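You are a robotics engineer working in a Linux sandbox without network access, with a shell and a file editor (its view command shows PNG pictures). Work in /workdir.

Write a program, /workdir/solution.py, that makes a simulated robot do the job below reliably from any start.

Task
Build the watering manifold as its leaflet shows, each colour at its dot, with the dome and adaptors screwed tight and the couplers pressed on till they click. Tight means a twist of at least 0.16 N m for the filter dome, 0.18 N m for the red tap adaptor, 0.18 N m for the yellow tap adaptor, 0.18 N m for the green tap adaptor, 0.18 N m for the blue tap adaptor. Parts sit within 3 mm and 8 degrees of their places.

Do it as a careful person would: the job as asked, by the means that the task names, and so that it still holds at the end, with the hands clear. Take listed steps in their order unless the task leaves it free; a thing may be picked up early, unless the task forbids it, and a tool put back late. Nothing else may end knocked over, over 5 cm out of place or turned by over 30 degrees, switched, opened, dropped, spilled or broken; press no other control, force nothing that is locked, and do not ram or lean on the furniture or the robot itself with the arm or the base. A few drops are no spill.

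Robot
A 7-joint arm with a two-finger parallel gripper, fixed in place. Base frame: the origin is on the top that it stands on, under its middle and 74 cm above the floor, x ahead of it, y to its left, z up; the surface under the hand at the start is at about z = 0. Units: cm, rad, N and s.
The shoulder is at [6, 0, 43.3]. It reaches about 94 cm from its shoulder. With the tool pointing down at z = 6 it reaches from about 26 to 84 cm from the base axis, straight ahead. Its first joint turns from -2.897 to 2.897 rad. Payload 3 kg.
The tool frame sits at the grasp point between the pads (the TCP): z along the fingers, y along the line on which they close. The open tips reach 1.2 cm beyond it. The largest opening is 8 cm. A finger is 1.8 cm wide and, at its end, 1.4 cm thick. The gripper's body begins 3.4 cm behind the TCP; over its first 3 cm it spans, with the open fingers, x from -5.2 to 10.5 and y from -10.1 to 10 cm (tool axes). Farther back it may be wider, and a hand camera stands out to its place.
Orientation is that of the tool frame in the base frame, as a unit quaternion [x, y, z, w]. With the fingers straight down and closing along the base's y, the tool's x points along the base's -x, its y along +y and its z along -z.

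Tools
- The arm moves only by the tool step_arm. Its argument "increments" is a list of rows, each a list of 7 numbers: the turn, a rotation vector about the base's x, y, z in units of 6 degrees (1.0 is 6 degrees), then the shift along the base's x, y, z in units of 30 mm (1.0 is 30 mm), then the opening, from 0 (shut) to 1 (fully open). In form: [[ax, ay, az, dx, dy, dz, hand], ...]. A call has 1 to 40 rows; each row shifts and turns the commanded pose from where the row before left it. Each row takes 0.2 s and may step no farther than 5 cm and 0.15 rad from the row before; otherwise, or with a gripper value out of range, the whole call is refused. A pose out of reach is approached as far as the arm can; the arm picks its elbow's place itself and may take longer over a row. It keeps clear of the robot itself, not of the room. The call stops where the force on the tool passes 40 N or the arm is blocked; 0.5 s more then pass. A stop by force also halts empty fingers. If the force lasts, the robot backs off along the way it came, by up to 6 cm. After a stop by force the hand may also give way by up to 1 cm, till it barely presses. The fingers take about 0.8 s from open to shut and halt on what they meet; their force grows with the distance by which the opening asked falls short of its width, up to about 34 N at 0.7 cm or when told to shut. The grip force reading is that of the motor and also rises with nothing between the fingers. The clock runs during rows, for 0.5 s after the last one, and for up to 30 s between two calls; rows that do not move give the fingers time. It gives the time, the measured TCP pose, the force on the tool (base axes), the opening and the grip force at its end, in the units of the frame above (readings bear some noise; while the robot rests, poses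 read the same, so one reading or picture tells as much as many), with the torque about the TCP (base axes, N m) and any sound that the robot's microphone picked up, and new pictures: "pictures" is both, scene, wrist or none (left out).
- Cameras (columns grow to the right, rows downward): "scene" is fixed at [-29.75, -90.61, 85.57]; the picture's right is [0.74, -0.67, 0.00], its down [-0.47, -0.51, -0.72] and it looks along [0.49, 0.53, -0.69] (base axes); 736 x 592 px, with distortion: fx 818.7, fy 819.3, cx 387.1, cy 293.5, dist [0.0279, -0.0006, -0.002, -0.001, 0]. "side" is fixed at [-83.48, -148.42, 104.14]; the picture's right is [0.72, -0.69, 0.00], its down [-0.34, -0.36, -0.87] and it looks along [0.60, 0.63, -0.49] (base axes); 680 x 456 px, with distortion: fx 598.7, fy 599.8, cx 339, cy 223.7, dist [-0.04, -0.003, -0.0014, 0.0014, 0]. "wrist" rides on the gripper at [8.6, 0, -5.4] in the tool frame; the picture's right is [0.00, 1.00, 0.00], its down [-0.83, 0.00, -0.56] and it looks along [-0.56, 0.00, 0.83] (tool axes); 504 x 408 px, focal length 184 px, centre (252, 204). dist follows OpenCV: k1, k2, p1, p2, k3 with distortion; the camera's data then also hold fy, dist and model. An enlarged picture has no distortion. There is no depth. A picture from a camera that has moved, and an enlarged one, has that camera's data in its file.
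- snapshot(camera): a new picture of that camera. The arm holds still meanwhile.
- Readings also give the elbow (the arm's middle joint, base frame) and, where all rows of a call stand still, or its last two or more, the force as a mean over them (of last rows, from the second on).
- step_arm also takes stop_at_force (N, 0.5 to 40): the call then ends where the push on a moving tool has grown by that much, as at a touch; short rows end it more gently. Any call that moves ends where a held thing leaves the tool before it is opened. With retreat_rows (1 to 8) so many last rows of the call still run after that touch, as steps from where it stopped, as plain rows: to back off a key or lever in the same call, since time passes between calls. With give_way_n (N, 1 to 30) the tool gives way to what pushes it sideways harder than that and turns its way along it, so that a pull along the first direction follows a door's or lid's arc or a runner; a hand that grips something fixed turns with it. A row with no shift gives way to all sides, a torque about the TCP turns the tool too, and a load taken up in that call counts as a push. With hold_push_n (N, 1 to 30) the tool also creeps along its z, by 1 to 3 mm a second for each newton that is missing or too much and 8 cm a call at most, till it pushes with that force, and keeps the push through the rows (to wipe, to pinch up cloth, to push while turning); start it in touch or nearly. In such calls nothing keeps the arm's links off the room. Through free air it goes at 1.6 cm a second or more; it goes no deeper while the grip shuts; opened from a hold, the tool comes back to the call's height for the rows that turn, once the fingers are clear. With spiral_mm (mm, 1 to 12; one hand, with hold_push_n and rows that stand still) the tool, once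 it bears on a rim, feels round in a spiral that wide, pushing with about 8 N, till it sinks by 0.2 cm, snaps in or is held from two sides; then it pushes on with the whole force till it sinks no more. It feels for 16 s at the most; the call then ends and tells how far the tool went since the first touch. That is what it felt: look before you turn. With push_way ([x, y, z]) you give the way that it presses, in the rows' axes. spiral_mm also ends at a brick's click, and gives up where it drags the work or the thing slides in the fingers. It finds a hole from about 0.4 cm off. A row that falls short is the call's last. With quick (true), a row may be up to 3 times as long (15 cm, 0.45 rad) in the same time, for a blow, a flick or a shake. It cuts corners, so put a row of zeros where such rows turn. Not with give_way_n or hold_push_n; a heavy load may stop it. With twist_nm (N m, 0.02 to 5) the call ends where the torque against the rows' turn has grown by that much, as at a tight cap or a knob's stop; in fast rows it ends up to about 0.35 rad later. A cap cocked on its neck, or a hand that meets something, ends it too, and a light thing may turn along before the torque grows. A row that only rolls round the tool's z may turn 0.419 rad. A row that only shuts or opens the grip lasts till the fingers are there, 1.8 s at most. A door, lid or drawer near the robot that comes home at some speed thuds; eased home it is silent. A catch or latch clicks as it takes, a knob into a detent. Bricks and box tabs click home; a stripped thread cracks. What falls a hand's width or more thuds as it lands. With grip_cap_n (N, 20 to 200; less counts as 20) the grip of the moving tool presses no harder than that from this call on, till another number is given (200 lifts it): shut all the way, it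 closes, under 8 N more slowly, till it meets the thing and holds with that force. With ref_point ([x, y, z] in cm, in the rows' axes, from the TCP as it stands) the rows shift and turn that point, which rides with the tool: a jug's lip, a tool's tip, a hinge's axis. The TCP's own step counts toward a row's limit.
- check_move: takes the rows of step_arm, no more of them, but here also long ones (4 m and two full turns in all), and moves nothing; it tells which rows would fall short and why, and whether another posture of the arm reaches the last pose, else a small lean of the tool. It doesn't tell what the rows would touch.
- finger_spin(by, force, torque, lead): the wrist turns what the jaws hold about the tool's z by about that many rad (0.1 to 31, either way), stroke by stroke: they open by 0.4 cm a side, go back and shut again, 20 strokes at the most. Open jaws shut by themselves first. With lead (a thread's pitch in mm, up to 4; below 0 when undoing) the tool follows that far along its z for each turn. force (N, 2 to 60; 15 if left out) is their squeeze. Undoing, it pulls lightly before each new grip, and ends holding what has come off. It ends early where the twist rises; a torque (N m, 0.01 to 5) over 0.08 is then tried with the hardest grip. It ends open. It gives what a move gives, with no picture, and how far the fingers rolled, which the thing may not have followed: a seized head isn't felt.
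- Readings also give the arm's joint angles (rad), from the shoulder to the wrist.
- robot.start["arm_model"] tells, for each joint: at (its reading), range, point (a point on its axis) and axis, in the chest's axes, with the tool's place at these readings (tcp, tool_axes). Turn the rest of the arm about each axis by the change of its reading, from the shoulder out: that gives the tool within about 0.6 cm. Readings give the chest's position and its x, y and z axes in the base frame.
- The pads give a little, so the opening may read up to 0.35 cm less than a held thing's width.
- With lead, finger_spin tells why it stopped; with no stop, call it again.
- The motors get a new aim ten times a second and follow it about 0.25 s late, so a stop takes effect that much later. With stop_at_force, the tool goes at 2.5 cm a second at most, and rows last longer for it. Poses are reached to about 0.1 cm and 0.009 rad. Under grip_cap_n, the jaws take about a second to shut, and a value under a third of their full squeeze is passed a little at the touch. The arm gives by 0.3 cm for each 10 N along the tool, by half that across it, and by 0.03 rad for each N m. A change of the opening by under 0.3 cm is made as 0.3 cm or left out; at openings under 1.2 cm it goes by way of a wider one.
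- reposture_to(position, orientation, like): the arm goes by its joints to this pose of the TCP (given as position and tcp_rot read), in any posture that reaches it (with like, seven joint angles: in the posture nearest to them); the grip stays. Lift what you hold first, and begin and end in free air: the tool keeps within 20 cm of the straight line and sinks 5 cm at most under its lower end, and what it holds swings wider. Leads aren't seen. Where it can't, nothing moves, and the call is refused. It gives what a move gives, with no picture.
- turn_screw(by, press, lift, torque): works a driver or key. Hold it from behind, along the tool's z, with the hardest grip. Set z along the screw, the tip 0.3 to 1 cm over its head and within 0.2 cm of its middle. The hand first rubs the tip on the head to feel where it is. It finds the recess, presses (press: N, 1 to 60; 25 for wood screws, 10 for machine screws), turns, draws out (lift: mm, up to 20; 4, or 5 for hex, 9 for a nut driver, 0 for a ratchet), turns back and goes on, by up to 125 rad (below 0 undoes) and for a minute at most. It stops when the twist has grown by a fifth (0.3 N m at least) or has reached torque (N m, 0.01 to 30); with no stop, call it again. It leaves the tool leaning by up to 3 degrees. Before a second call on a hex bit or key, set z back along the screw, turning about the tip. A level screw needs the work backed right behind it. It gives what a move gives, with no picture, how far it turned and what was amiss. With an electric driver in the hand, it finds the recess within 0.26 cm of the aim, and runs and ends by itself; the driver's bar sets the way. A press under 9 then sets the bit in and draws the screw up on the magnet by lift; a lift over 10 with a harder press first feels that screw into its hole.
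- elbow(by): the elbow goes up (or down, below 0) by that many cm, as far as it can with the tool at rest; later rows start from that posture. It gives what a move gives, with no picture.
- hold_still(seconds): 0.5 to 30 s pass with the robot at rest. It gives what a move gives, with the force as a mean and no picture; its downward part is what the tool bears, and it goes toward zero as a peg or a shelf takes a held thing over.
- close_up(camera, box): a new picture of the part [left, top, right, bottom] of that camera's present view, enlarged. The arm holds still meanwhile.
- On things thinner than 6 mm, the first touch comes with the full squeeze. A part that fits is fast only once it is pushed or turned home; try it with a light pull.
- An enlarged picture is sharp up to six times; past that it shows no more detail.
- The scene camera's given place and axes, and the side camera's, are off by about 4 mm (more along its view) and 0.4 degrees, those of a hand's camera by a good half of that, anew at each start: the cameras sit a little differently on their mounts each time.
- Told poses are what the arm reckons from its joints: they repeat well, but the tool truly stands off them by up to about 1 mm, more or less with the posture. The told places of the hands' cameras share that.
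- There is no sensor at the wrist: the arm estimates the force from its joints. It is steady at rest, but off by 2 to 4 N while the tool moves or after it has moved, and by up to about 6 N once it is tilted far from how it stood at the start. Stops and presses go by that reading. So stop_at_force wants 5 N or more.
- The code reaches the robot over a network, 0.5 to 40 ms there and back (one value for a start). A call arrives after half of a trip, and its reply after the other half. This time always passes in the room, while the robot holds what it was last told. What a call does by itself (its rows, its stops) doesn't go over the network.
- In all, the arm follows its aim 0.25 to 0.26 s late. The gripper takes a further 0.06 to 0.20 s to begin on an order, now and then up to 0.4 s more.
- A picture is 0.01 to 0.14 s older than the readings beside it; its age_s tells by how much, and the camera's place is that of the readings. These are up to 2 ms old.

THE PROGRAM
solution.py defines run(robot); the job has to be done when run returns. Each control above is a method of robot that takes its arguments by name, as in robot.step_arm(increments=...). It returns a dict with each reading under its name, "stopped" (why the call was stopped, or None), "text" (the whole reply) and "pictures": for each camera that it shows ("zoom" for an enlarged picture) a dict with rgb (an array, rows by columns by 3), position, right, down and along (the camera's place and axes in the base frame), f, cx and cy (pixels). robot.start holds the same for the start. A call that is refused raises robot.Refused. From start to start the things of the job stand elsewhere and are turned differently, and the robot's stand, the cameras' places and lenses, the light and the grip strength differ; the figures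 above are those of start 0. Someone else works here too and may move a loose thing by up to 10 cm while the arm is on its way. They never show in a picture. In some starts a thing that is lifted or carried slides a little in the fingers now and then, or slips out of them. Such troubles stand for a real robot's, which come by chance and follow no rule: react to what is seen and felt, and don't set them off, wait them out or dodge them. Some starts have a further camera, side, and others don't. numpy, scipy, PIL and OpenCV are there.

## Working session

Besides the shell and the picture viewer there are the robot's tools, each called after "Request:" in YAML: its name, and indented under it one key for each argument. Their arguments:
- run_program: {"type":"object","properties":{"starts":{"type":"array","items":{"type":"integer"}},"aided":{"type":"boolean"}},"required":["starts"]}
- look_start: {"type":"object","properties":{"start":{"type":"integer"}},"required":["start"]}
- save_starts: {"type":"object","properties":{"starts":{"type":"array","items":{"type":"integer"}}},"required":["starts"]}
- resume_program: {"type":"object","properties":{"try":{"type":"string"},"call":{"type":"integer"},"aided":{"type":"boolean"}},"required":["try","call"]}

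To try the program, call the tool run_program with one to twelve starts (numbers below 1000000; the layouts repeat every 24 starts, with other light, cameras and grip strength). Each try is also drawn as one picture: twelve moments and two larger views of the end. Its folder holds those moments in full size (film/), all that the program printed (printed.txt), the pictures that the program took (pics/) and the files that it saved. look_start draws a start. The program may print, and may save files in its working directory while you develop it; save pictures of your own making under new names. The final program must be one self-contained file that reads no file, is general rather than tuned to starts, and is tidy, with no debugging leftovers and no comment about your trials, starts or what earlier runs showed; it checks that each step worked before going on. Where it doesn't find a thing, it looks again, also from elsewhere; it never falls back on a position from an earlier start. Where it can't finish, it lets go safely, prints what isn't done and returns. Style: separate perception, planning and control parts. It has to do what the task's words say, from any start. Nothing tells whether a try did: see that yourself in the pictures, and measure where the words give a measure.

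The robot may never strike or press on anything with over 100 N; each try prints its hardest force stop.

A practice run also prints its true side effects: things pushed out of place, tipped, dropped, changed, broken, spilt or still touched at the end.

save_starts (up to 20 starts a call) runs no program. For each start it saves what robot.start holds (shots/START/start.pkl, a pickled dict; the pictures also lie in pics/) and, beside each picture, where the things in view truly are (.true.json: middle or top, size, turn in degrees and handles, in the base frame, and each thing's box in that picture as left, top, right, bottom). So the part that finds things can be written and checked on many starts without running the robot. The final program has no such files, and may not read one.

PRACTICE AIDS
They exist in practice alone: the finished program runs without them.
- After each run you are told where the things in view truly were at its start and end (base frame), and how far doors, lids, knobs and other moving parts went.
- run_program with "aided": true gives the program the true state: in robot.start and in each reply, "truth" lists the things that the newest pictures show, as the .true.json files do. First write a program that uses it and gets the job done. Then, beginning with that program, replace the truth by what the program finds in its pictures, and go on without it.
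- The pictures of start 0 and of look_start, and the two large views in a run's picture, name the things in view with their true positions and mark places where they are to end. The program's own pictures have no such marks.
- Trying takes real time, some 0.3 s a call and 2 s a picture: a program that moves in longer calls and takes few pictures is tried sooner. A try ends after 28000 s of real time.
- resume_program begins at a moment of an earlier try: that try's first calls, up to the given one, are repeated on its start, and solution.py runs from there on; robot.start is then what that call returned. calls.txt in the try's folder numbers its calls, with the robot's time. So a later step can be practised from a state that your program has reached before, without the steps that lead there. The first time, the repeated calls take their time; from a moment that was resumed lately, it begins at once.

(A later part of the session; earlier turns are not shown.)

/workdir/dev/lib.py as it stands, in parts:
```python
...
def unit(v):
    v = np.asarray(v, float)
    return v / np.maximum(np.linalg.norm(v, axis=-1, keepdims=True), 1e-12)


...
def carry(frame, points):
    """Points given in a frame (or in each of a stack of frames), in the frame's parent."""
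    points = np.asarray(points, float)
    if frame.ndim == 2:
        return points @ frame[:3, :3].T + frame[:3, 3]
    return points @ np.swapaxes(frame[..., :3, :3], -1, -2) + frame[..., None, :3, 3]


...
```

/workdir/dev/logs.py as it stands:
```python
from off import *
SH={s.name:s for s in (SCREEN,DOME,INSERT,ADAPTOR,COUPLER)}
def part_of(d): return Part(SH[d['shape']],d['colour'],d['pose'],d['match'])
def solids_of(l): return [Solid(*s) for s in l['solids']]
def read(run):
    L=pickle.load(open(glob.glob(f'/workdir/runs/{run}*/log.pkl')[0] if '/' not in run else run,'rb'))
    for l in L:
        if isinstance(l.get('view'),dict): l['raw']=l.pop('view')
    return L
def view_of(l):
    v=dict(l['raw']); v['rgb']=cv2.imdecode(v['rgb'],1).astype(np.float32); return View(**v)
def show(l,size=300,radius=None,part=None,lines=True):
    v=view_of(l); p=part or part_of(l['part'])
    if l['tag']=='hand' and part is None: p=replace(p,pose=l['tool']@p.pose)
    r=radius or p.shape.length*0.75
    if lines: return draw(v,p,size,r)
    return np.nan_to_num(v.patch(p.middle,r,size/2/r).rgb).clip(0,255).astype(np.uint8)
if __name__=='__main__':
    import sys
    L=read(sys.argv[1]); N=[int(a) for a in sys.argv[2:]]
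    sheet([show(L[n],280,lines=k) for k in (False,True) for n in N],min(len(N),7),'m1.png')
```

Request:
run_program:
  starts: [1,2,3,5,6,8,33,37]
  aided: true

```text
start 1: the program ran to its end; ended at 1458 s after 943 calls; force stops 0; side effects: none; picture: runs/023_start1/film.png
truly, at the start (base frame, cm): watering manifold middle [36.0, 40.4, 3.8], turned 1.0 degrees; filter screen middle [22.8, 16.4, 3.0], turned 77.0 degrees; flow insert middle [54.3, 23.5, 1.3], turned -13.0 degrees; flow insert middle [74.4, 39.2, 1.3], turned -43.0 degrees; flow insert middle [63.8, 43.9, 1.3], turned 89.0 degrees; flow insert middle [37.6, 29.7, 1.3], turned 63.0 degrees; filter dome middle [9.9, 39.4, 2.4], turned 70.0 degrees; red tap adaptor middle [-0.9, 27.6, 1.6], turned -113.0 degrees; red hose coupler middle [62.6, 17.2, 1.5], turned 155.0 degrees; yellow tap adaptor middle [26.6, 27.3, 1.6], turned -153.0 degrees; yellow hose coupler middle [35.1, 18.6, 1.5], turned -114.0 degrees; green tap adaptor middle [8.0, 26.2, 1.6], turned -159.0 degrees; green hose coupler middle [72.8, 21.7, 1.5], turned 56.0 degrees; blue tap adaptor middle [28.9, 17.3, 1.6], turned -80.0 degrees; blue hose coupler middle [46.0, 27.6, 1.5], turned -47.0 degrees; leaflet middle [34.8, 57.9, 13.3], turned 0.0 degrees
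truly, at the end (base frame, cm): watering manifold middle [36.0, 40.5, 3.8], turned 0.0 degrees; filter screen middle [22.5, 40.4, 9.0], turned 151.0 degrees; flow insert middle [36.5, 40.5, 7.5], turned 2.0 degrees; flow insert middle [49.5, 40.6, 7.5], turned 88.0 degrees; flow insert middle [43.0, 40.6, 7.5], turned 177.0 degrees; flow insert middle [30.0, 40.5, 7.5], turned 108.0 degrees; filter dome middle [22.5, 40.4, 9.5], turned 132.0 degrees; red tap adaptor middle [30.0, 40.4, 8.9], turned 157.0 degrees; red hose coupler middle [30.0, 40.4, 12.1], turned 14.0 degrees; yellow tap adaptor middle [36.5, 40.5, 8.9], turned 170.0 degrees; yellow hose coupler middle [36.5, 40.5, 12.1], turned 120.0 degrees; green tap adaptor middle [43.0, 40.5, 8.9], turned 173.0 degrees; green hose coupler middle [43.0, 40.5, 12.1], turned 88.0 degrees; blue tap adaptor middle [49.5, 40.5, 8.9], turned 64.0 degrees; blue hose coupler middle [49.5, 40.5, 12.1], turned 44.0 degrees; leaflet middle [34.8, 57.9, 13.3], turned 0.0 degrees
The manifold is built.

start 2: the program ran to its end; ended at 498 s after 312 calls; force stops 0; side effects: none; picture: runs/023_start2/film.png
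truly, at the start (base frame, cm): watering manifold middle [40.2, -36.0, 3.8], turned -92.0 degrees; filter screen middle [29.5, -23.1, 3.0], turned -6.0 degrees; flow insert middle [12.5, -67.9, 1.3], turned 147.0 degrees; flow insert middle [54.2, -65.5, 1.3], turned 117.0 degrees; flow insert middle [29.4, -38.9, 1.3], turned 28.0 degrees; flow insert middle [46.3, -61.4, 1.3], turned 96.0 degrees; filter dome middle [48.7, 3.2, 2.4], turned -71.0 degrees; red tap adaptor middle [24.2, -5.3, 1.6], turned 90.0 degrees; red hose coupler middle [14.5, -52.7, 1.5], turned -163.0 degrees; yellow tap adaptor middle [15.5, -21.5, 1.6], turned 116.0 degrees; yellow hose coupler middle [20.4, -42.8, 1.5], turned -32.0 degrees; green tap adaptor middle [28.8, 4.8, 1.6], turned -149.0 degrees; green hose coupler middle [24.0, -62.5, 1.5], turned 108.0 degrees; blue tap adaptor middle [42.0, -10.6, 1.6], turned 146.0 degrees; blue hose coupler middle [27.8, -47.8, 1.5], turned -86.0 degrees
truly, at the end (base frame, cm): watering manifold middle [40.2, -35.9, 3.8], turned -92.0 degrees; filter screen middle [40.8, -22.4, 9.0], turned -19.0 degrees; flow insert middle [40.0, -42.9, 7.6], turned 118.0 degrees; flow insert middle [54.2, -65.5, 1.3], turned 117.0 degrees; flow insert middle [40.5, -30.0, 7.6], turned -17.0 degrees; flow insert middle [40.3, -36.5, 7.6], turned 6.0 degrees; filter dome middle [40.7, -22.4, 9.5], turned -102.0 degrees; red tap adaptor middle [24.2, -5.3, 1.6], turned 90.0 degrees; red hose coupler middle [14.5, -52.7, 1.5], turned -163.0 degrees; yellow tap adaptor middle [15.5, -21.5, 1.6], turned 116.0 degrees; yellow hose coupler middle [20.4, -42.8, 1.5], turned -32.0 degrees; green tap adaptor middle [28.8, 4.8, 1.6], turned -149.0 degrees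; green hose coupler middle [24.0, -62.5, 1.5], turned 108.0 degrees; blue tap adaptor middle [42.0, -10.6, 1.6], turned 146.0 degrees; blue hose coupler middle [27.8, -47.8, 1.5], turned -86.0 degrees; insert block middle [34.5, -61.3, 0.9], turned -90.0 degrees
Stopped, because outlet 4 flow insert: the part cannot be grasped. Not done: outlet 4 flow insert, red tap adaptor, yellow tap adaptor, green tap adaptor, blue tap adaptor, red hose coupler, yellow hose coupler, green hose coupler, blue hose coupler.

start 3: the program ran to its end; ended at 370 s after 1479 calls; force stops 0; side effects: none; picture: runs/023_start3/film.png
truly, at the start (base frame, cm): watering manifold middle [40.1, 3.0, 3.8], turned -90.0 degrees; filter screen middle [13.3, 40.8, 3.0], turned -97.0 degrees; flow insert middle [30.4, 6.7, 1.3], turned -43.0 degrees; flow insert middle [11.7, -31.2, 1.3], turned 79.0 degrees; flow insert middle [21.1, -28.4, 1.3], turned -29.0 degrees; flow insert middle [50.1, -19.1, 1.3], turned 143.0 degrees; filter dome middle [39.0, 46.1, 2.4], turned 119.0 degrees; red tap adaptor middle [21.7, 23.9, 2.5], turned -176.0 degrees; red hose coupler middle [22.6, -20.7, 1.5], turned -25.0 degrees; yellow tap adaptor middle [28.5, 15.4, 1.6], turned 75.0 degrees; yellow hose coupler middle [24.5, -3.8, 1.5], turned -33.0 degrees; green tap adaptor middle [23.7, 40.5, 1.6], turned -136.0 degrees; green hose coupler middle [28.9, -31.6, 1.5], turned -92.0 degrees; blue hose coupler middle [23.5, -10.9, 1.5], turned 162.0 degrees; leaflet middle [56.9, 6.2, 13.3], turned -90.0 degrees; insert block middle [34.5, -21.3, 0.9], turned -90.0 degrees
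truly, at the end (base frame, cm): watering manifold middle [40.1, 3.0, 3.8], turned -90.0 degrees; filter screen middle [13.3, 40.8, 3.0], turned -97.0 degrees; flow insert middle [30.4, 6.7, 1.3], turned -43.0 degrees; flow insert middle [11.7, -31.2, 1.3], turned 79.0 degrees; flow insert middle [21.1, -28.4, 1.3], turned -29.0 degrees; flow insert middle [50.1, -19.1, 1.3], turned 143.0 degrees; filter dome middle [39.0, 46.1, 2.4], turned 119.0 degrees; red tap adaptor middle [21.7, 23.9, 2.5], turned -176.0 degrees; red hose coupler middle [22.6, -20.7, 1.5], turned -25.0 degrees; yellow tap adaptor middle [28.5, 15.4, 1.6], turned 75.0 degrees; yellow hose coupler middle [24.5, -3.8, 1.5], turned -33.0 degrees; green tap adaptor middle [23.7, 40.5, 1.6], turned -136.0 degrees; green hose coupler middle [28.9, -31.6, 1.5], turned -92.0 degrees; blue tap adaptor middle [10.6, 25.6, 1.6], turned 33.0 degrees; blue hose coupler middle [23.5, -10.9, 1.5], turned 162.0 degrees; leaflet middle [56.9, 6.2, 13.3], turned -90.0 degrees
, in g
    try: r=f(*a,**k)
           ~^^^^^^^^
    ~~~~~~~~~^^^^^^^^^^^^^^^^^^^^^^^^^^^^^^^^^^^^^^^^^^^^^^^^^^^^^^^^^^^^^^^^^^^^^^^^^^^^^^^^^^^^
    for chunk in iterable:
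                 ^^^^^^^^
    yield from _iterencode_dict(o, _current_indent_level)
    yield from chunks
    yield from chunks
    chunks = _iterencode_list(value, _current_indent_level)
RecursionError: maximum recursion depth exceeded

start 5: the program ran to its end; ended at 1417 s after 918 calls; force stops 0; side effects: none; picture: runs/023_start5/film.png
truly, at the start (base frame, cm): watering manifold middle [39.5, 37.3, 3.8], turned -90.0 degrees; filter screen middle [29.9, 68.5, 3.0], turned 33.0 degrees; flow insert middle [23.4, -5.6, 1.3], turned -149.0 degrees; flow insert middle [56.7, 9.1, 1.3], turned 123.0 degrees; flow insert middle [43.0, 5.7, 1.3], turned -118.0 degrees; flow insert middle [27.5, 36.6, 1.3], turned -63.0 degrees; filter dome middle [43.9, 69.4, 2.4], turned 4.0 degrees; red tap adaptor middle [17.7, 60.5, 1.6], turned -74.0 degrees; red hose coupler middle [18.5, 0.8, 1.5], turned 127.0 degrees; yellow tap adaptor middle [23.6, 42.9, 1.6], turned 16.0 degrees; yellow hose coupler middle [24.7, 28.6, 1.5], turned -30.0 degrees; green tap adaptor middle [10.6, 60.4, 2.5], turned 179.0 degrees; green hose coupler middle [40.2, -3.9, 1.5], turned -171.0 degrees; blue tap adaptor middle [34.5, 59.5, 1.6], turned 168.0 degrees; blue hose coupler middle [20.4, 20.8, 1.5], turned 72.0 degrees; insert block middle [34.5, 8.7, 0.9], turned -90.0 degrees
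truly, at the end (base frame, cm): watering manifold middle [39.5, 37.3, 3.8], turned -90.0 degrees; filter screen middle [39.6, 50.7, 9.0], turned 18.0 degrees; flow insert middle [39.7, 23.8, 7.5], turned -165.0 degrees; flow insert middle [39.6, 30.3, 7.5], turned -45.0 degrees; flow insert middle [39.6, 36.8, 7.5], turned -103.0 degrees; flow insert middle [39.5, 43.3, 7.5], turned -116.0 degrees; filter dome middle [39.5, 50.8, 9.5], turned 64.0 degrees; red tap adaptor middle [39.5, 43.3, 8.9], turned 153.0 degrees; red hose coupler middle [39.5, 43.3, 12.1], turned -26.0 degrees; yellow tap adaptor middle [39.5, 36.8, 8.9], turned 62.0 degrees; yellow hose coupler middle [39.5, 36.8, 12.1], turned 161.0 degrees; green tap adaptor middle [39.6, 30.3, 8.9], turned -147.0 degrees; green hose coupler middle [39.6, 30.3, 12.1], turned 160.0 degrees; blue tap adaptor middle [39.6, 23.8, 8.9], turned 139.0 degrees; blue hose coupler middle [39.6, 23.8, 12.1], turned 90.0 degrees; leaflet middle [57.3, 34.9, 13.3], turned -91.0 degrees
The manifold is built.

start 6: the program ran to its end; ended at 717 s after 473 calls; force stops 4, the hardest at 50 N; side effects: none; picture: runs/023_start6/film.png
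truly, at the start (base frame, cm): watering manifold middle [38.6, -18.1, 3.8], turned -134.0 degrees; filter screen middle [57.6, 18.4, 3.0], turned -143.0 degrees; flow insert middle [14.6, -23.0, 1.3], turned 89.0 degrees; flow insert middle [2.0, -46.9, 1.3], turned -98.0 degrees; flow insert middle [22.5, -12.1, 1.3], turned 147.0 degrees; flow insert middle [10.0, -43.0, 1.3], turned 45.0 degrees; filter dome middle [57.8, 2.8, 2.4], turned 99.0 degrees; red tap adaptor middle [35.6, 17.0, 1.6], turned 154.0 degrees; red hose coupler middle [7.9, -18.5, 1.5], turned -94.0 degrees; yellow tap adaptor middle [38.6, 4.7, 1.6], turned -46.0 degrees; yellow hose coupler middle [32.2, -3.5, 1.5], turned -19.0 degrees; green tap adaptor middle [41.2, 23.7, 1.6], turned 70.0 degrees; green hose coupler middle [3.5, -26.2, 3.0], turned 155.0 degrees; blue tap adaptor middle [48.1, 5.2, 1.6], turned 21.0 degrees; blue hose coupler middle [17.0, -16.1, 1.5], turned 56.0 degrees
truly, at the end (base frame, cm): watering manifold middle [38.6, -18.1, 3.8], turned -135.0 degrees; filter screen middle [48.0, -8.5, 9.0], turned 155.0 degrees; flow insert middle [38.3, -18.5, 7.6], turned -59.0 degrees; flow insert middle [33.7, -23.1, 7.6], turned -128.0 degrees; flow insert middle [42.8, -13.8, 7.6], turned 57.0 degrees; flow insert middle [38.4, -28.7, 1.2], turned 173.0 degrees; filter dome middle [48.1, -8.5, 9.5], turned -3.0 degrees; red tap adaptor middle [35.6, 17.0, 1.6], turned 154.0 degrees; red hose coupler middle [7.9, -18.5, 1.5], turned -94.0 degrees; yellow tap adaptor middle [38.6, 4.7, 1.6], turned -46.0 degrees; yellow hose coupler middle [32.2, -3.5, 1.5], turned -19.0 degrees; green tap adaptor middle [41.2, 23.7, 1.6], turned 70.0 degrees; green hose coupler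 middle [3.5, -26.2, 3.0], turned 155.0 degrees; blue tap adaptor middle [48.1, 5.2, 1.6], turned 21.0 degrees; blue hose coupler middle [17.0, -16.1, 1.5], turned 56.0 degrees; leaflet middle [51.7, -30.2, 13.3], turned -135.0 degrees
Stopped, because outlet 4 flow insert: the part cannot be grasped. Not done: outlet 4 flow insert, red tap adaptor, yellow tap adaptor, green tap adaptor, blue tap adaptor, red hose coupler, yellow hose coupler, green hose coupler, blue hose coupler.

start 8: the program ran to its end; ended at 1659 s after 1051 calls; force stops 1, the hardest at 40 N; side effects: none; picture: runs/023_start8/film.png
truly, at the start (base frame, cm): watering manifold middle [33.4, 40.0, 3.8], turned -1.0 degrees; filter screen middle [29.6, 23.3, 3.0], turned 79.0 degrees; flow insert middle [49.0, 23.4, 1.3], turned -7.0 degrees; flow insert middle [75.1, 35.8, 1.3], turned -145.0 degrees; flow insert middle [74.9, 44.7, 1.3], turned 169.0 degrees; flow insert middle [62.3, 50.8, 1.3], turned -158.0 degrees; filter dome middle [7.8, 34.4, 2.4], turned -52.0 degrees; red tap adaptor middle [22.4, 8.4, 1.6], turned -180.0 degrees; red hose coupler middle [61.1, 25.9, 1.5], turned 61.0 degrees; yellow tap adaptor middle [22.6, 29.0, 1.6], turned -159.0 degrees; yellow hose coupler middle [42.8, 24.6, 1.5], turned -86.0 degrees; green tap adaptor middle [-4.5, 26.4, 1.6], turned -51.0 degrees; green hose coupler middle [69.4, 24.7, 1.5], turned -127.0 degrees; blue tap adaptor middle [29.4, 17.3, 1.6], turned 25.0 degrees; blue hose coupler middle [52.4, 17.8, 3.0], turned -89.0 degrees; leaflet middle [34.8, 57.9, 13.3], turned 0.0 degrees
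truly, at the end (base frame, cm): watering manifold middle [33.3, 40.0, 3.8], turned -1.0 degrees; filter screen middle [19.8, 40.3, 9.0], turned 179.0 degrees; flow insert middle [27.3, 40.2, 7.5], turned 39.0 degrees; flow insert middle [40.3, 39.9, 7.5], turned 0.0 degrees; flow insert middle [46.8, 39.8, 7.5], turned 136.0 degrees; flow insert middle [33.8, 40.0, 7.5], turned -38.0 degrees; filter dome middle [19.8, 40.2, 9.5], turned 57.0 degrees; red tap adaptor middle [27.3, 40.1, 8.9], turned 44.0 degrees; red hose coupler middle [27.3, 40.1, 12.1], turned 99.0 degrees; yellow tap adaptor middle [33.8, 40.0, 8.9], turned 89.0 degrees; yellow hose coupler middle [33.8, 40.0, 12.1], turned -16.0 degrees; green tap adaptor middle [40.3, 39.8, 8.9], turned -169.0 degrees; green hose coupler middle [40.3, 39.8, 12.1], turned -112.0 degrees; blue tap adaptor middle [46.8, 39.7, 8.9], turned 77.0 degrees; blue hose coupler middle [46.8, 39.7, 12.1], turned 27.0 degrees; leaflet middle [34.8, 57.9, 13.3], turned 0.0 degrees
The manifold is built.

start 33: the program ran to its end; ended at 1237 s after 808 calls; force stops 1, the hardest at 40 N; side effects: none; picture: runs/023_start33/film.png
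truly, at the start (base frame, cm): watering manifold middle [38.7, -29.6, 3.8], turned -87.0 degrees; filter screen middle [23.6, -29.8, 3.0], turned -167.0 degrees; flow insert middle [17.3, -68.3, 1.3], turned 7.0 degrees; flow insert middle [51.5, -67.1, 1.3], turned 57.0 degrees; flow insert middle [27.1, -53.7, 1.3], turned 34.0 degrees; flow insert middle [22.5, -59.1, 1.3], turned -136.0 degrees; filter dome middle [29.0, 0.4, 2.4], turned -163.0 degrees; red tap adaptor middle [6.7, -22.1, 1.6], turned -57.0 degrees; red hose coupler middle [16.2, -53.7, 3.0], turned -175.0 degrees; yellow tap adaptor middle [15.7, -20.1, 1.6], turned 37.0 degrees; yellow hose coupler middle [22.2, -36.3, 1.5], turned 96.0 degrees; green tap adaptor middle [18.9, -2.1, 1.6], turned -83.0 degrees; green hose coupler middle [11.1, -61.7, 3.0], turned 173.0 degrees; blue tap adaptor middle [27.3, -22.4, 1.6], turned -28.0 degrees; blue hose coupler middle [21.7, -49.4, 3.0], turned 167.0 degrees; insert block middle [34.5, -61.3, 0.9], turned -90.0 degrees
truly, at the end (base frame, cm): watering manifold middle [38.7, -29.5, 3.8], turned -87.0 degrees; filter screen middle [38.1, -16.0, 9.0], turned 179.0 degrees; flow insert middle [39.4, -43.0, 7.5], turned 6.0 degrees; flow insert middle [39.1, -36.5, 7.5], turned 79.0 degrees; flow insert middle [38.5, -23.5, 7.5], turned -9.0 degrees; flow insert middle [38.8, -30.0, 7.5], turned -152.0 degrees; filter dome middle [38.1, -16.0, 9.5], turned -143.0 degrees; red tap adaptor middle [38.4, -23.5, 8.9], turned -163.0 degrees; red hose coupler middle [38.4, -23.5, 12.1], turned 139.0 degrees; yellow tap adaptor middle [38.7, -29.9, 8.9], turned -86.0 degrees; yellow hose coupler middle [38.7, -29.9, 12.1], turned -150.0 degrees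; green tap adaptor middle [39.0, -36.4, 8.9], turned 147.0 degrees; green hose coupler middle [39.0, -36.4, 12.1], turned -158.0 degrees; blue tap adaptor middle [39.3, -42.9, 8.9], turned -172.0 degrees; blue hose coupler middle [39.3, -42.9, 12.1], turned -163.0 degrees; leaflet middle [57.9, -34.8, 13.3], turned -90.0 degrees
The manifold is built.

start 37: the program ran to its end; ended at 474 s after 1527 calls; force stops 0; side effects: mf screen is still touched; picture: runs/023_start37/film.png
truly, at the start (base frame, cm): watering manifold middle [35.7, 40.5, 3.8], turned 179.0 degrees; filter screen middle [3.2, 29.0, 3.0], turned 93.0 degrees; flow insert middle [59.8, 25.9, 1.3], turned -6.0 degrees; flow insert middle [66.0, 48.2, 1.1], turned 178.0 degrees; flow insert middle [65.5, 27.0, 1.3], turned 26.0 degrees; flow insert middle [71.7, 25.1, 1.3], turned -145.0 degrees; filter dome middle [11.5, 34.5, 2.4], turned -148.0 degrees; red tap adaptor middle [18.3, 10.0, 1.6], turned -163.0 degrees; red hose coupler middle [47.4, 16.6, 1.5], turned -141.0 degrees; yellow tap adaptor middle [22.1, 21.7, 1.6], turned 141.0 degrees; yellow hose coupler middle [30.4, 24.0, 1.5], turned -56.0 degrees; green tap adaptor middle [-5.8, 26.6, 1.6], turned 17.0 degrees; green hose coupler middle [61.8, 13.5, 3.0], turned -113.0 degrees; blue tap adaptor middle [11.3, 25.2, 1.6], turned -74.0 degrees; blue hose coupler middle [37.0, 16.3, 1.5], turned 85.0 degrees; insert block middle [61.2, 40.9, 0.9], turned -2.0 degrees
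truly, at the end (base frame, cm): watering manifold middle [35.7, 40.5, 3.8], turned 179.0 degrees; filter screen middle [2.7, 28.6, 13.3], turned 95.0 degrees; flow insert middle [59.8, 25.9, 1.3], turned -6.0 degrees; flow insert middle [66.0, 48.2, 1.1], turned 178.0 degrees; flow insert middle [65.5, 27.0, 1.3], turned 26.0 degrees; flow insert middle [71.7, 25.1, 1.3], turned -145.0 degrees; filter dome middle [11.5, 34.5, 2.4], turned -148.0 degrees; red tap adaptor middle [18.3, 10.0, 1.6], turned -163.0 degrees; red hose coupler middle [47.4, 16.6, 1.5], turned -141.0 degrees; yellow tap adaptor middle [22.1, 21.7, 1.6], turned 141.0 degrees; yellow hose coupler middle [30.4, 24.0, 1.5], turned -56.0 degrees; green tap adaptor middle [-5.8, 26.6, 1.6], turned 17.0 degrees; green hose coupler middle [61.8, 13.5, 3.0], turned -113.0 degrees; blue tap adaptor middle [11.3, 25.2, 1.6], turned -74.0 degrees; blue hose coupler middle [37.0, 16.3, 1.5], turned 85.0 degrees; leaflet middle [34.8, 57.9, 13.3], turned 0.0 degrees
T[0]}, f, default=lambda x: x.tolist())
    ~~~~~~~~~^^^^^^^^^^^^^^^^^^^^^^^^^^^^^^^^^^^^^^^^^^^^^^^^^^^^^^^^^^^^^^^^^^^^^^^^^^^^^^^^^^^^
    for chunk in iterable:
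                 ^^^^^^^^
    yield from _iterencode_dict(o, _current_indent_level)
    yield from chunks
    yield from chunks
    yield from chunks
    yield buf + _floatstr(value)
                ~~~~~~~~~^^^^^^^
RecursionError: maximum recursion depth exceeded
```

```bash
cd /workdir/runs && for s in 3 37; do echo "=== $s"; grep -v identify 023_start$s/trace.txt | head -24 | cut -c1-220; grep -c REFUSED 023_start$s/trace.txt; grep -n -m6 -A1 "refus\|Refus" 023_start$s/calls.txt | cut -c1-400; done
```

```text
=== 3
  13.5   REFUSED reposture_to it found no way there; nothing moved
  15.0   REFUSED reposture_to it found no way there; nothing moved
  15.0   REFUSED reposture_to it found no way there; nothing moved
  15.9   REFUSED reposture_to it found no way there; nothing moved
  17.2   REFUSED reposture_to it found no way there; nothing moved
  17.2   REFUSED reposture_to it found no way there; nothing moved
  17.2   REFUSED reposture_to it found no way there; nothing moved
  18.3   REFUSED reposture_to it found no way there; nothing moved
  18.3   REFUSED reposture_to it found no way there; nothing moved
  19.0   REFUSED reposture_to it found no way there; nothing moved
  19.0   REFUSED reposture_to it found no way there; nothing moved
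  19.8   REFUSED reposture_to it found no way there; nothing moved
  19.8   REFUSED reposture_to it found no way there; nothing moved
  20.5   REFUSED reposture_to it found no way there; nothing moved
  20.5   REFUSED reposture_to it found no way there; nothing moved
  21.4   REFUSED reposture_to it found no way there; nothing moved
  21.4   REFUSED reposture_to it found no way there; nothing moved
  22.1   REFUSED reposture_to it found no way there; nothing moved
  22.1   REFUSED reposture_to it found no way there; nothing moved
  22.9   REFUSED reposture_to it found no way there; nothing moved
  22.9   REFUSED reposture_to it found no way there; nothing moved
  23.6   REFUSED reposture_to it found no way there; nothing moved
  23.6   REFUSED reposture_to it found no way there; nothing moved
  24.3   REFUSED reposture_to it found no way there; nothing moved
977
=== 37
  24.4   #0.. dots from 22 [4, 3, 3, 4]
  24.4   manifold [35.64 40.45  0.  ] 178.97 n 14 misfit 0.021 [-0.06 -0.13  0.4 ]
  28.7   #8 overview 6 spots
  51.4   #13 overview 10 spots
  69.4   #18 overview 10 spots
  79.6   #21 overview 6 spots
 106.4   #27 overview 6 spots
 106.4 survey: 14 parts; block True
 106.4 SEAT filter screen
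 106.4  move  screen [ 3.1  29.13  3.  ] t0 m0.73 open 4.5 skew 0 z [ 0.  0. -1.] cost 1.7
 122.9  picked w 2.51
 126.5   REFUSED reposture_to it found no way there; nothing moved
 126.5   REFUSED reposture_to it found no way there; nothing moved
 127.6   REFUSED reposture_to it found no way there; nothing moved
 127.6   REFUSED reposture_to it found no way there; nothing moved
 127.6   REFUSED reposture_to it found no way there; nothing moved
 128.3   REFUSED reposture_to it found no way there; nothing moved
 129.0   REFUSED reposture_to it found no way there; nothing moved
 129.0   REFUSED reposture_to it found no way there; nothing moved
 129.0   REFUSED reposture_to it found no way there; nothing moved
 129.7   REFUSED reposture_to it found no way there; nothing moved
 129.7   REFUSED reposture_to it found no way there; nothing moved
 130.4   REFUSED reposture_to it found no way there; nothing moved
 130.4   REFUSED reposture_to it found no way there; nothing moved
977
```

```bash
cd /workdir/runs && echo "=== 2"; sed -n '/SEAT outlet 4/,$p' 023_start2/trace.txt | head -20 | cut -c1-200; echo "=== 6"; sed -n '/SEAT outlet 1/,$p' 023_start6/trace.txt | head -110 | cut -c1-210
```

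```text
=== 2
 409.1 SEAT outlet 4 flow insert
 409.1 TROUBLE in next_move : the part cannot be grasped | tool [ 40.04 -42.86  18.96] w 3.08
 415.6  look round [ 54.28 -65.54   1.25]
 422.7   #46 identify  insert [ 54.23 -65.66   1.25] t0 m0.63 d30 err [ 0.03 -0.16 -0.05] tilt 0 dyaw -0
 422.7   #47 overview 2 spots
 422.7 SEAT outlet 4 flow insert
 422.7 TROUBLE in next_move : the part cannot be grasped | tool [ 54.21 -63.77  24.17] w 4.09
 430.7  look round [ 54.23 -65.66   1.25]
 432.2   #48 identify  insert [ 54.24 -65.65   1.25] t0 m0.66 d30 err [ 0.04 -0.15 -0.05] tilt 0 dyaw -0
 432.2   #49 overview 2 spots
 432.2 SEAT outlet 4 flow insert
 432.2 TROUBLE in next_move : the part cannot be grasped | tool [ 54.16 -63.86  24.15] w 5.08
 440.4  look round [ 54.24 -65.65   1.25]
 441.9   #50 identify  insert [ 54.24 -65.65   1.25] t0 m0.65 d30 err [ 0.04 -0.15 -0.05] tilt 0 dyaw -0
 441.9   #51 overview 2 spots
 441.9 SEAT outlet 4 flow insert
 441.9 TROUBLE in next_move : the part cannot be grasped | tool [ 54.15 -63.86  24.14] w 6.09
 449.9  look round [ 54.24 -65.65   1.25]
 451.4   #52 identify  insert [ 54.24 -65.65   1.25] t0 m0.65 d30 err [ 0.04 -0.15 -0.05] tilt 0 dyaw -0
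 451.4   #53 overview 2 spots
=== 6
 300.6 SEAT outlet 1 flow insert
 300.6  move  insert [ 22.3  -12.17   1.25] t0 m0.71 open 4.2 skew 0 z [ 0.  0. -1.] cost 2.6
 308.5   #36 identify  insert [ 22.3  -12.17   1.25] t0 m0.71 d16 err [-0.2  -0.07 -0.05] tilt 0 dyaw -0
 316.5  picked w 1.19
 324.1   manifold [ 38.68 -18.27  -0.24] -134.51 n 4 misfit 0.016
 324.1   manifold moved 0.23
 324.1   #37 in hand thought [-0.02  0.    1.69] seen [ 0.11 -0.   -0.12] pitch -4.5 m0.31 w1.19 true [ 0.15 -0.12 -0.01] tilt 0
 335.0   touch left 1.62 at [ 42.9  -13.84  10.16] lateral [0.02 0.18]
 352.4   SPIRAL [ 42.91 -13.65   9.23] None  [-0.445, 0.457, 0.03, 2.655, -0.258, 0.028, -1.731]; elbow: [25.4, -9.02, 68.0]; joints allow a turn about the tool's z of: [4.887, -2.618]; the tool went since the 
 358.6   STOP stopped in row 1: the force on the tool passed its limit at 43 N (the readings are from after the stop); the c [ 42.91 -13.67   9.04]
 359.3   pressed [ 42.91 -13.67   9.04] 
 360.8   STOP stopped in row 5: the force on the tool passed its limit at 48 N (the readings are from after the stop); the c [ 42.91 -13.67   9.05]
 361.5   SHOVE [ 42.91 -13.67   9.05] 
 364.0   #38 on seat [-0.03  0.05  0.54] m0.63 true [-0.08  0.2   0.24] tilt 0
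 364.0 TROUBLE in fill : the part is not home | tool [ 42.85 -13.69  18.58] w 3.1
 365.9  look round [ 22.3  -12.17   1.25]
 370.4   #39 identify blue coupler [ 16.91 -16.19   1.5 ] t90 m0.78 d32 err [-0.09 -0.09  0.  ] tilt 90 dyaw -0
 370.4   #40 overview 6 spots
 370.4 SEAT outlet 1 flow insert
 376.5   manifold [ 38.68 -18.27  -0.25] -134.54 n 4 misfit 0.021
 377.3   #41 on seat [-0.01  0.03  0.25] m0.70 true [-0.08  0.2   0.25] tilt 0
 391.1   pressed [ 42.89 -14.01   9.01] 
 392.6   STOP stopped in row 5: the force on the tool passed its limit at 49 N (the readings are from after the stop); the c [ 42.87 -14.     9.03]
 393.3   SHOVE [ 42.87 -14.     9.03] 
 395.8   #42 on seat [-0.01  0.04  0.2 ] m0.72 true [-0.08  0.2   0.25] tilt 0
 395.8 DONE outlet 1 flow insert
 395.8 SEAT outlet 2 flow insert
 395.8  move  insert [ 14.33 -23.17   1.25] t0 m0.70 open 4.2 skew 0 z [ 0.  0. -1.] cost 1.9
 402.2   #43 identify  insert [ 14.5  -22.97   1.25] t0 m0.74 d16 err [-0.1   0.03 -0.05] tilt 0 dyaw -0
 410.2  picked w 1.19
 416.8   manifold [ 38.7  -18.24  -0.21] -134.39 n 4 misfit 0.033
 416.8   #44 in hand thought [-0.   -0.    1.68] seen [-0.13  0.   -0.06] pitch 5.4 m0.38 w1.19 true [-0.03 -0.04 -0.01] tilt 0
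 425.0   touch left 1.82 at [ 38.34 -18.59  10.34] lateral [-0.03  0.02]
 431.8   STOP stopped in row 3: it sank and bears again, or is held from two sides; the commanded pose is now the measured o [ 38.45 -18.3   10.25]
 431.8   SPIRAL [ 38.45 -18.3   10.25] stopped in row 3: it sank and bears again, or is held from two sides; the commanded pose is now the measured one  tool went since the first touch: [0.07, 0.3, -0.09]; ches
 433.3 TROUBLE in lower : the part does not go in | tool [ 38.43 -18.31  17.43] w 1.19
 447.2   touch left 0.80 at [57.26  1.96  2.87] lateral [0.08 0.  ]
 452.0  look round [ 14.33 -23.17   1.25]
 456.1   #45 identify red coupler [  7.78 -18.49   1.5 ] t90 m0.77 d33 err [-0.12  0.01 -0.  ] tilt 90 dyaw -1
 456.1   #46 identify blue coupler [ 16.97 -16.1    1.5 ] t90 m0.79 d32 err [-0.03  0.    0.  ] tilt 90 dyaw 0
 456.1   #47 overview 5 spots
 456.1 SEAT outlet 2 flow insert
 456.1  move  insert [57.24  1.95  1.25] t0 m0.38 open 4.2 skew 0 z [ 0.  0. -1.] cost 0.3
 467.2   #48 identify  insert [56.62  1.72  1.25] t0 m0.78 d16 err [ 0.12  0.02 -0.05] tilt 0 dyaw -0
 467.2  NOT AS PLANNED w 4.19
 467.2  move  insert [56.62  1.72  1.25] t0 m0.78 open 4.2 skew 0 z [ 0.  0. -1.] cost 0.0
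 471.0   #49 identify  insert [56.63  1.73  1.25] t0 m0.78 d16 err [ 0.13  0.03 -0.05] tilt 0 dyaw -0
 478.9  picked w 1.19
 484.7   manifold [ 38.72 -18.2   -0.04] -134.48 n 4 misfit 0.016
 484.7   manifold moved 0.18
 484.7   #50 in hand thought [-0.04 -0.    1.67] seen [-0.11  0.   -0.01] pitch 4.8 m0.30 w1.19 true [ 0.1  -0.04  0.05] tilt 0
 489.2   touch left 0.96 at [ 38.38 -18.54   9.69] lateral [ 0.04 -0.01]
 497.5   pressed [ 38.4  -18.52   9.07] 
 500.1   #51 on seat [ 0.01 -0.02  0.07] m0.64 true [-0.07  0.06  0.04] tilt 0
 500.1 DONE outlet 2 flow insert
 500.1 SEAT outlet 3 flow insert
 500.1  move  insert [  9.95 -42.96   1.25] t0 m0.76 open 4.2 skew 0 z [ 0.  0. -1.] cost 0.2
 505.2   #52 identify  insert [  9.97 -43.23   1.25] t0 m0.69 d16 err [-0.03 -0.23 -0.05] tilt 0 dyaw -0
 514.1 TROUBLE in pick : the fingers did not get hold of the part | tool [  9.96 -43.26   9.47] w 4.22
 516.4  look round [  9.95 -42.96   1.25]
 519.0   #53 identify  insert [  2.02 -46.92   1.25] t0 m0.80 d33 err [ 0.02 -0.02 -0.05] tilt 0 dyaw 0
 519.0   #54 identify  insert [ 10.42 -44.57   1.09] t116 m-0.26 d31 err [ 1.92  7.63 -0.21] tilt 0 dyaw -0
 519.0   #55 overview 4 spots
 519.0   #56 identify yellow adaptor [ 16.66 -29.62   3.4 ] t90 m0.00 d29 err [-21.94 -34.32   1.8 ] tilt 90 dyaw 1
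 519.0   #57 identify yellow adaptor [ 18.33 -31.3    3.4 ] t90 m-0.02 d30 err [-20.27 -36.     1.8 ] tilt 90 dyaw 1
 519.0   #58 identify  insert [  8.59 -52.25   1.25] t0 m0.79 d34 err [ 0.09 -0.05 -0.05] tilt 0 dyaw -0
 519.0 SEAT outlet 3 flow insert
 519.0  move  insert [  8.59 -52.25   1.25] t0 m0.79 open 4.2 skew 0 z [ 0.  0. -1.] cost 0.4
 534.1   #59 identify  insert [  8.47 -52.47   1.25] t0 m0.78 d16 err [-0.03 -0.27 -0.05] tilt 0 dyaw -0
 542.2  picked w 1.16
 547.0   manifold [ 38.72 -18.21   0.05] -134.51 n 4 misfit 0.022
 547.0   #60 in hand thought [0.01 0.   1.67] seen [-0.79 -0.    0.2 ] pitch 29.0 m0.46 w1.16 true [ 0.29 -0.03  0.  ] tilt 0
 555.4   touch left 1.02 at [ 33.53 -23.24  10.18] lateral [-0.09 -0.15]
 562.3   pressed [ 33.37 -23.39   9.86] 
 564.2   STOP stopped in row 7: the force on the tool passed its limit at 50 N (the readings are from after the stop); the c [ 33.77 -23.74   9.17]
 564.9   SHOVE [ 33.75 -23.73   9.19] 
 567.4   #61 on seat [-0.   -0.    0.33] m-0.13 true [ 4.49  4.7  -0.05] tilt 0
 567.4 TROUBLE in fill : the part is not on its seat | tool [ 33.69 -23.69  18.68] w 3.1
 569.3  look round [  8.59 -52.25   1.25]
 575.1   #62 identify  insert [  2.   -46.95   1.25] t0 m0.83 d31 err [ 0.   -0.05 -0.05] tilt 0 dyaw 0
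 575.1   #63 overview 1 spots
 575.1 SEAT outlet 3 flow insert
 575.1  move  insert [  2.   -46.95   1.25] t0 m0.83 open 4.2 skew 0 z [ 0.  0. -1.] cost 0.9
 579.6   #64 identify  insert [  1.89 -47.11   1.25] t0 m0.79 d16 err [-0.11 -0.21 -0.05] tilt 0 dyaw 0
 587.7  picked w 1.19
 592.7   manifold [ 38.68 -18.21  -0.01] -134.42 n 4 misfit 0.007
 592.7   #65 in hand thought [ 0.06 -0.    1.68] seen [ 0.04 -0.    0.02] pitch -1.9 m0.30 w1.19 true [ 0.3  -0.06 -0.  ] tilt 0
 602.0   touch left 1.64 at [ 33.8  -23.18  10.41] lateral [0.06 0.04]
 605.5   STOP stopped in row 3: it sank and bears again, or is held from two sides; the commanded pose is now the measured o [ 33.59 -23.19   9.63]
 605.5   SPIRAL [ 33.59 -23.19   9.63] stopped in row 3: it sank and bears again, or is held from two sides; the commanded pose is now the measured one ool went since the first touch: [-0.23, 0.03, -0.75]; ches
 613.8   pressed [ 33.58 -23.18   9.02] 
 616.3   #66 on seat [ 0.02 -0.05  0.16] m0.71 true [-0.08  0.11  0.01] tilt 0
 616.3 DONE outlet 3 flow insert
 616.3 SEAT outlet 4 flow insert
 616.3  look round [  2.   -46.95   1.25]
 619.7   #67 overview 5 spots
 619.7   #68 identify yellow adaptor [ 18.95 -32.6    3.4 ] t90 m-0.06 d30 err [-19.65 -37.3    1.8 ] tilt 90 dyaw -179
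 619.7   #69 identify yellow adaptor [ 18.96 -32.61   3.4 ] t90 m-0.07 d28 err [-19.64 -37.31   1.8 ] tilt 90 dyaw -179
 619.7   #70 identify green coupler [  3.53 -26.41   3.  ] t0 m0.52 d35 err [ 0.03 -0.21  0.  ] tilt 0 dyaw -0
 619.7  look round [  2.   -46.95   1.25]
 634.5   #71 overview 4 spots
 634.5   #72 identify yellow adaptor [ 16.29 -29.97   3.4 ] t90 m0.02 d29 err [-22.31 -34.67   1.8 ] tilt 90 dyaw 1
 634.5   #73 identify yellow adaptor [ 15.9  -31.72   3.4 ] t90 m0.07 d28 err [-22.7  -36.42   1.8 ] tilt 90 dyaw -90
 634.5   #74 identify yellow adaptor [ 16.81 -31.72   3.4 ] t90 m0.04 d29 err [-21.79 -36.42   1.8 ] tilt 90 dyaw 29
 634.5   #75 identify yellow adaptor [ 13.93 -33.41   3.4 ] t90 m0.05 d28 err [-24.67 -38.11   1.8 ] tilt 90 dyaw 103
 634.5  look round [  2.   -46.95   1.25]
 651.6   #76 overview 4 spots
 651.6   #77 identify yellow adaptor [ 16.83 -34.27   3.4 ] t90 m0.04 d33 err [-21.77 -38.97   1.8 ] tilt 90 dyaw -177
 651.6   #78 identify yellow coupler [ 19.1 -36.4   3.3] t90 m-0.02 d32 err [-13.1 -32.9   1.8] tilt 90 dyaw -24
 651.6  look round [  1.16 -38.88  -0.  ]
```

```bash
cd /workdir/runs && for s in 1 2 5 6 8 33; do echo "=== $s"; grep -h "dots from\|misfit.*\[" 023_start$s/trace.txt | cut -c1-150; grep -h "TROUBLE\|SPIRAL\|STOP\|SHOVE\|HEARD\|NOT AS\|PULL" 023_start$s/trace.txt | grep -v "cannot be grasped" | cut -c1-130 | head -$([ $s = 6 ] && echo 0 || echo 24); tail -1 023_start$s/trace.txt; done
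```

```text
=== 1
  18.2   #0.. dots from 22 [4, 4, 4, 4]
  18.2   manifold [36.02 40.63  0.  ] 0.44 n 16 misfit 0.037 [0.05 0.05 0.2 ]
 235.9   STOP stopped in row 3: it sank and bears again, or is held from two sides; the commanded pose is now the measured o [22.5
 235.9   SPIRAL [22.52 40.33 11.84] stopped in row 3: it sank and bears again, or is held from two sides; the commanded pose is no
 307.2   STOP stopped in row 6: the torque grew by the amount asked; the commanded pose is now the measured one [22.59 40.35 11.22
 348.5   STOP stopped in row 3: it sank and bears again, or is held from two sides; the commanded pose is now the measured o [30.0
 348.5   SPIRAL [30.07 40.44  9.71] stopped in row 3: it sank and bears again, or is held from two sides; the commanded pose is no
 426.6   STOP stopped in row 3: it sank and bears again, or is held from two sides; the commanded pose is now the measured o [42.8
 426.6   SPIRAL [42.83 40.64  9.47] stopped in row 3: it sank and bears again, or is held from two sides; the commanded pose is no
 544.5  NOT AS PLANNED w 5.22
 552.1  NOT AS PLANNED w 5.22
 618.6   STOP stopped in row 3: it sank and bears again, or is held from two sides; the commanded pose is now the measured o [29.8
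 618.6   SPIRAL [29.83 40.48  9.2 ] stopped in row 3: it sank and bears again, or is held from two sides; the commanded pose is no
 776.9   STOP stopped in row 3: it sank and bears again, or is held from two sides; the commanded pose is now the measured o [36.4
 776.9   SPIRAL [36.41 40.56  9.24] stopped in row 3: it sank and bears again, or is held from two sides; the commanded pose is no
 895.8  NOT AS PLANNED w 5.15
 963.5   STOP stopped in row 3: it sank and bears again, or is held from two sides; the commanded pose is now the measured o [42.8
 963.5   SPIRAL [42.83 40.52  9.26] stopped in row 3: it sank and bears again, or is held from two sides; the commanded pose is no
1162.2   STOP stopped in row 6: the torque grew by the amount asked; the commanded pose is now the measured one [49.64 40.47  8.63
1458.1 real 2042 s
=== 2
  16.6   #0.. dots from 22 [4, 4, 4, 3]
  16.6   manifold [ 40.32 -36.02  -0.  ] -92.00 n 15 misfit 0.016 [-0.11 -0.13 -0.11]
 303.0   STOP stopped in row 3: it sank and bears again, or is held from two sides; the commanded pose is now the measured o [ 40.
 303.0   SPIRAL [ 40.38 -29.98   9.59] stopped in row 3: it sank and bears again, or is held from two sides; the commanded pose is
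 352.3   STOP stopped in row 3: it sank and bears again, or is held from two sides; the commanded pose is now the measured o [ 40.
 352.3   SPIRAL [ 40.26 -36.52   9.38] stopped in row 3: it sank and bears again, or is held from two sides; the commanded pose is
 498.4 real 731 s
=== 5
  16.9   #0.. dots from 22 [4, 4, 4, 4]
  16.9   manifold [39.49 37.28  0.  ] -89.50 n 16 misfit 0.018 [-0.01  0.24  0.19]
 338.8   STOP stopped in row 3: it sank and bears again, or is held from two sides; the commanded pose is now the measured o [39.3
 338.8   SPIRAL [39.31 43.65  9.47] stopped in row 3: it sank and bears again, or is held from two sides; the commanded pose is no
 398.6  NOT AS PLANNED w 4.19
 405.1  NOT AS PLANNED w 4.19
 588.4   STOP stopped in row 3: it sank and bears again, or is held from two sides; the commanded pose is now the measured o [39.5
 588.4   SPIRAL [39.54 43.33  9.25] stopped in row 3: it sank and bears again, or is held from two sides; the commanded pose is no
 665.1  NOT AS PLANNED w 5.25
 705.3  NOT AS PLANNED w 5.17
1107.4  NOT AS PLANNED w 4.99
1417.0 real 1897 s
=== 6
  17.2   #0.. dots from 22 [4, 3, 3, 4]
  17.2   manifold [ 38.67 -18.21  -0.  ] -134.33 n 14 misfit 0.075 [-0.19  0.21 -0.15]
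 717.4 real 937 s
=== 8
  19.5   #0.. dots from 22 [4, 4, 4, 4]
  19.5   manifold [33.33 40.16  0.  ] -0.90 n 16 misfit 0.015 [-0.14  0.    0.35]
 143.9   SPIRAL [20.15 40.41 10.87] None 0.463, -0.253, 2.536, 0.658, 0.197, 1.25]; elbow: [7.2, 21.31, 67.99]; joints allow a tur
 329.9  NOT AS PLANNED w 4.2
 363.4   STOP stopped in row 3: it sank and bears again, or is held from two sides; the commanded pose is now the measured o [27.3
 363.4   SPIRAL [27.36 40.28  9.26] stopped in row 3: it sank and bears again, or is held from two sides; the commanded pose is no
 410.3   STOP stopped in row 3: it sank and bears again, or is held from two sides; the commanded pose is now the measured o [33.8
 410.3   SPIRAL [33.82 39.89  9.73] stopped in row 3: it sank and bears again, or is held from two sides; the commanded pose is no
 431.3  NOT AS PLANNED w 4.2
 441.6  NOT AS PLANNED w 4.2
 451.7  NOT AS PLANNED w 4.2
 459.8  NOT AS PLANNED w 4.2
 469.8  NOT AS PLANNED w 4.2
 477.8  NOT AS PLANNED w 4.2
 477.8 TROUBLE in fetch : the part cannot be stood up | tool [74.59 44.77  8.47] w 4.2
 516.2   STOP stopped in row 3: it sank and bears again, or is held from two sides; the commanded pose is now the measured o [40.3
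 516.2   SPIRAL [40.32 39.82  9.77] stopped in row 3: it sank and bears again, or is held from two sides; the commanded pose is no
 587.8   STOP stopped in row 3: it sank and bears again, or is held from two sides; the commanded pose is now the measured o [46.7
 587.8   SPIRAL [46.72 39.79  9.69] stopped in row 3: it sank and bears again, or is held from two sides; the commanded pose is no
 741.5   STOP stopped in row 10: the force on the tool passed its limit at 40 N (the readings are from after the stop); the  [27.2
 743.0 TROUBLE in screw : the fingers do not find the part on its seat | tool [27.32 40.26  8.93] w 3.05
 791.3   STOP stopped in row 3: the torque grew by the amount asked; the commanded pose is now the measured one [27.35 40.17  9.04
 800.3   STOP stopped in row 3: the torque grew by the amount asked; the commanded pose is now the measured one [27.34 40.15  8.97
 805.1   STOP stopped in row 6: the torque grew by the amount asked; the commanded pose is now the measured one [27.25 40.17  8.89
 809.4   STOP stopped in row 3: the torque grew by the amount asked; the commanded pose is now the measured one [27.41 40.17  8.83
 814.0   STOP stopped in row 6: the torque grew by the amount asked; the commanded pose is now the measured one [27.23 40.16  8.8 
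1659.1 real 2331 s
=== 33
  16.7   #0.. dots from 22 [4, 4, 4, 4]
  16.7   manifold [ 38.74 -29.54   0.  ] -87.31 n 16 misfit 0.027 [0.02 0.07 0.54]
 289.9   STOP stopped in row 6: the torque grew by the amount asked; the commanded pose is now the measured one [ 38.1  -16.1   11
 426.8   STOP stopped in row 1: the force on the tool passed its limit at 40 N (the readings are from after the stop); the c [ 39.
 798.5  NOT AS PLANNED w 5.22
1237.4 real 1754 s
```

```bash
cd /workdir/runs && for s in 1 5 8 33; do echo "=== $s"; grep -h "screwed" 023_start$s/trace.txt | sed 's/free.*then/then/' | cut -c1-200;  done; cd /workdir/dev; cat > t27.py <<'E'
from logs import *
import sys
for f in sorted(glob.glob(f'/workdir/runs/{sys.argv[1]}*/log.pkl')):
    L=read(f); E=[]; H=[]; S=[]
    for l in L:
        if l['tag'] not in('identify','hand','seat'): continue
        p=part_of(l['part']); T=[t for t in l['truth'] if p.shape.name in t['name'] and (p.colour or '') in t['name']]
        if not T: continue
        cam=l['raw']['camera']; m=p.middle if l['tag']!='hand' else carry(l['tool'],part_of(l['held']).middle)
        t=min(T,key=lambda t:np.linalg.norm(t['centre']-m)); e=m-t['centre']
        y=cam[:3,0]*(1,1,0); y=unit(y); x=np.cross(y,-Z)
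        if l['tag']=='identify' and np.linalg.norm(e)<0.5 and p.tilt<0.1 and np.linalg.norm(cam[:3,3]-m)<20: E.append((e@x,e@y))
        if l['tag']=='hand': H.append((e@x,e@y,e[2]))
    if E: print(f.split('/')[3],'identify (tool x,y)',len(E),np.mean(E,0),np.std(E,0),'| held',H and (np.mean(H,0),np.std(H,0)))
E
python3 t27.py 023
```

```text
=== 1
 316.7   screwed True then [0.17 0.52 0.47 0.18 0.51] force [ 6.3 -1.4  1.4]
 692.8   screwed True then [0.39 0.2  0.26 0.57 0.33] force [ 2.  -5.3  0.7]
 853.3   screwed True then [0.31 0.32 0.53 0.13 0.42] force [ 1.5 -5.7  2.8]
1038.0   screwed True then [0.23 0.15 0.41 0.51 0.37] force [ 2.1 -3.2  2.9]
1169.5   screwed True then [0.1  0.51 0.41 0.15 0.29] force [ 4.1 -3.3  0.5]
=== 5
 308.9   screwed True then [0.22 0.45 0.78 0.14 0.51] force [-3.3  0.2  2. ]
 656.8   screwed True then [0.51 0.25 0.33 0.5  0.34] force [-2.1  1.4  1.2]
 833.3   screwed True then [0.12 0.22 0.63 0.21 0.13] force [-1.7  1.6 -0.2]
 938.5   screwed True then [0.21 0.6  0.31 0.25 0.4 ] force [-2.3  1.3 -0.6]
1071.5   screwed True then [0.65 0.42 0.26 0.36 0.57] force [-3.6 -2.2  0. ]
=== 8
 319.9   screwed True then [0.24 0.23 0.55 0.41 0.41] force [-1.  -3.9  4.9]
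 829.0   screwed True then [-0.25  0.29  0.   -0.05  0.04 -0.11 -0.07 -0.18  0.03  0.28  0.29  0.21  0.22] force [-0.1 -3.1  2.7]
1025.3   screwed True then [0.25 0.27 0.35 0.32 0.14] force [-0.4 -2.5  1.5]
1203.0   screwed True then [0.31 0.45 0.09 0.08 0.27] force [ 1.  -1.6  2.4]
1339.2   screwed True then [ 0.16 -0.06  0.42  0.03  0.36] force [1.7 0.4 2.9]
=== 33
 297.2   screwed True then [0.3  0.74 0.27 0.28 0.38] force [-0.6  0.3  3.9]
 595.7   screwed True then [0.44 0.41 0.36 0.45 0.36] force [ 0.   2.7 -0.3]
 754.6   screwed True then [0.63 0.29 0.11 0.31 0.12] force [-2.3 -0.9 -0.6]
 930.8   screwed True then [ 0.43  0.17  0.24  0.19 -0.01  0.51  0.3 ] force [-0.1  2.1  0.2]
1087.6   screwed True then [ 0.5   0.22 -0.03  0.34 -0.14] force [0.1 3.8 1.3]
023_start1 identify (tool x,y) 15 [-0.06 -0.02] [0.08 0.07] | held (array([-0.06,  0.01, -0.01]), array([0.1 , 0.03, 0.04]))
023_start2 identify (tool x,y) 5 [-0.04 -0.01] [0.08 0.05] | held (array([-0.02, -0.03, -0.02]), array([0.07, 0.04, 0.03]))
023_start33 identify (tool x,y) 15 [-0.01  0.  ] [0.03 0.04] | held (array([-0.01, -0.02,  0.01]), array([0.06, 0.04, 0.03]))
023_start37 identify (tool x,y) 1 [ 0.03 -0.02] [0. 0.] | held []
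023_start5 identify (tool x,y) 16 [-0.05  0.06] [0.09 0.07] | held (array([-0.04,  0.01, -0.01]), array([0.09, 0.03, 0.03]))
023_start6 identify (tool x,y) 9 [-0.15  0.05] [0.07 0.06] | held (array([-0.14,  0.05, -0.  ]), array([0.12, 0.03, 0.02]))
023_start8 identify (tool x,y) 21 [-0.04 -0.02] [0.05 0.07] | held (array([-0.05, -0.01, -0.01]), array([0.06, 0.04, 0.03]))
```

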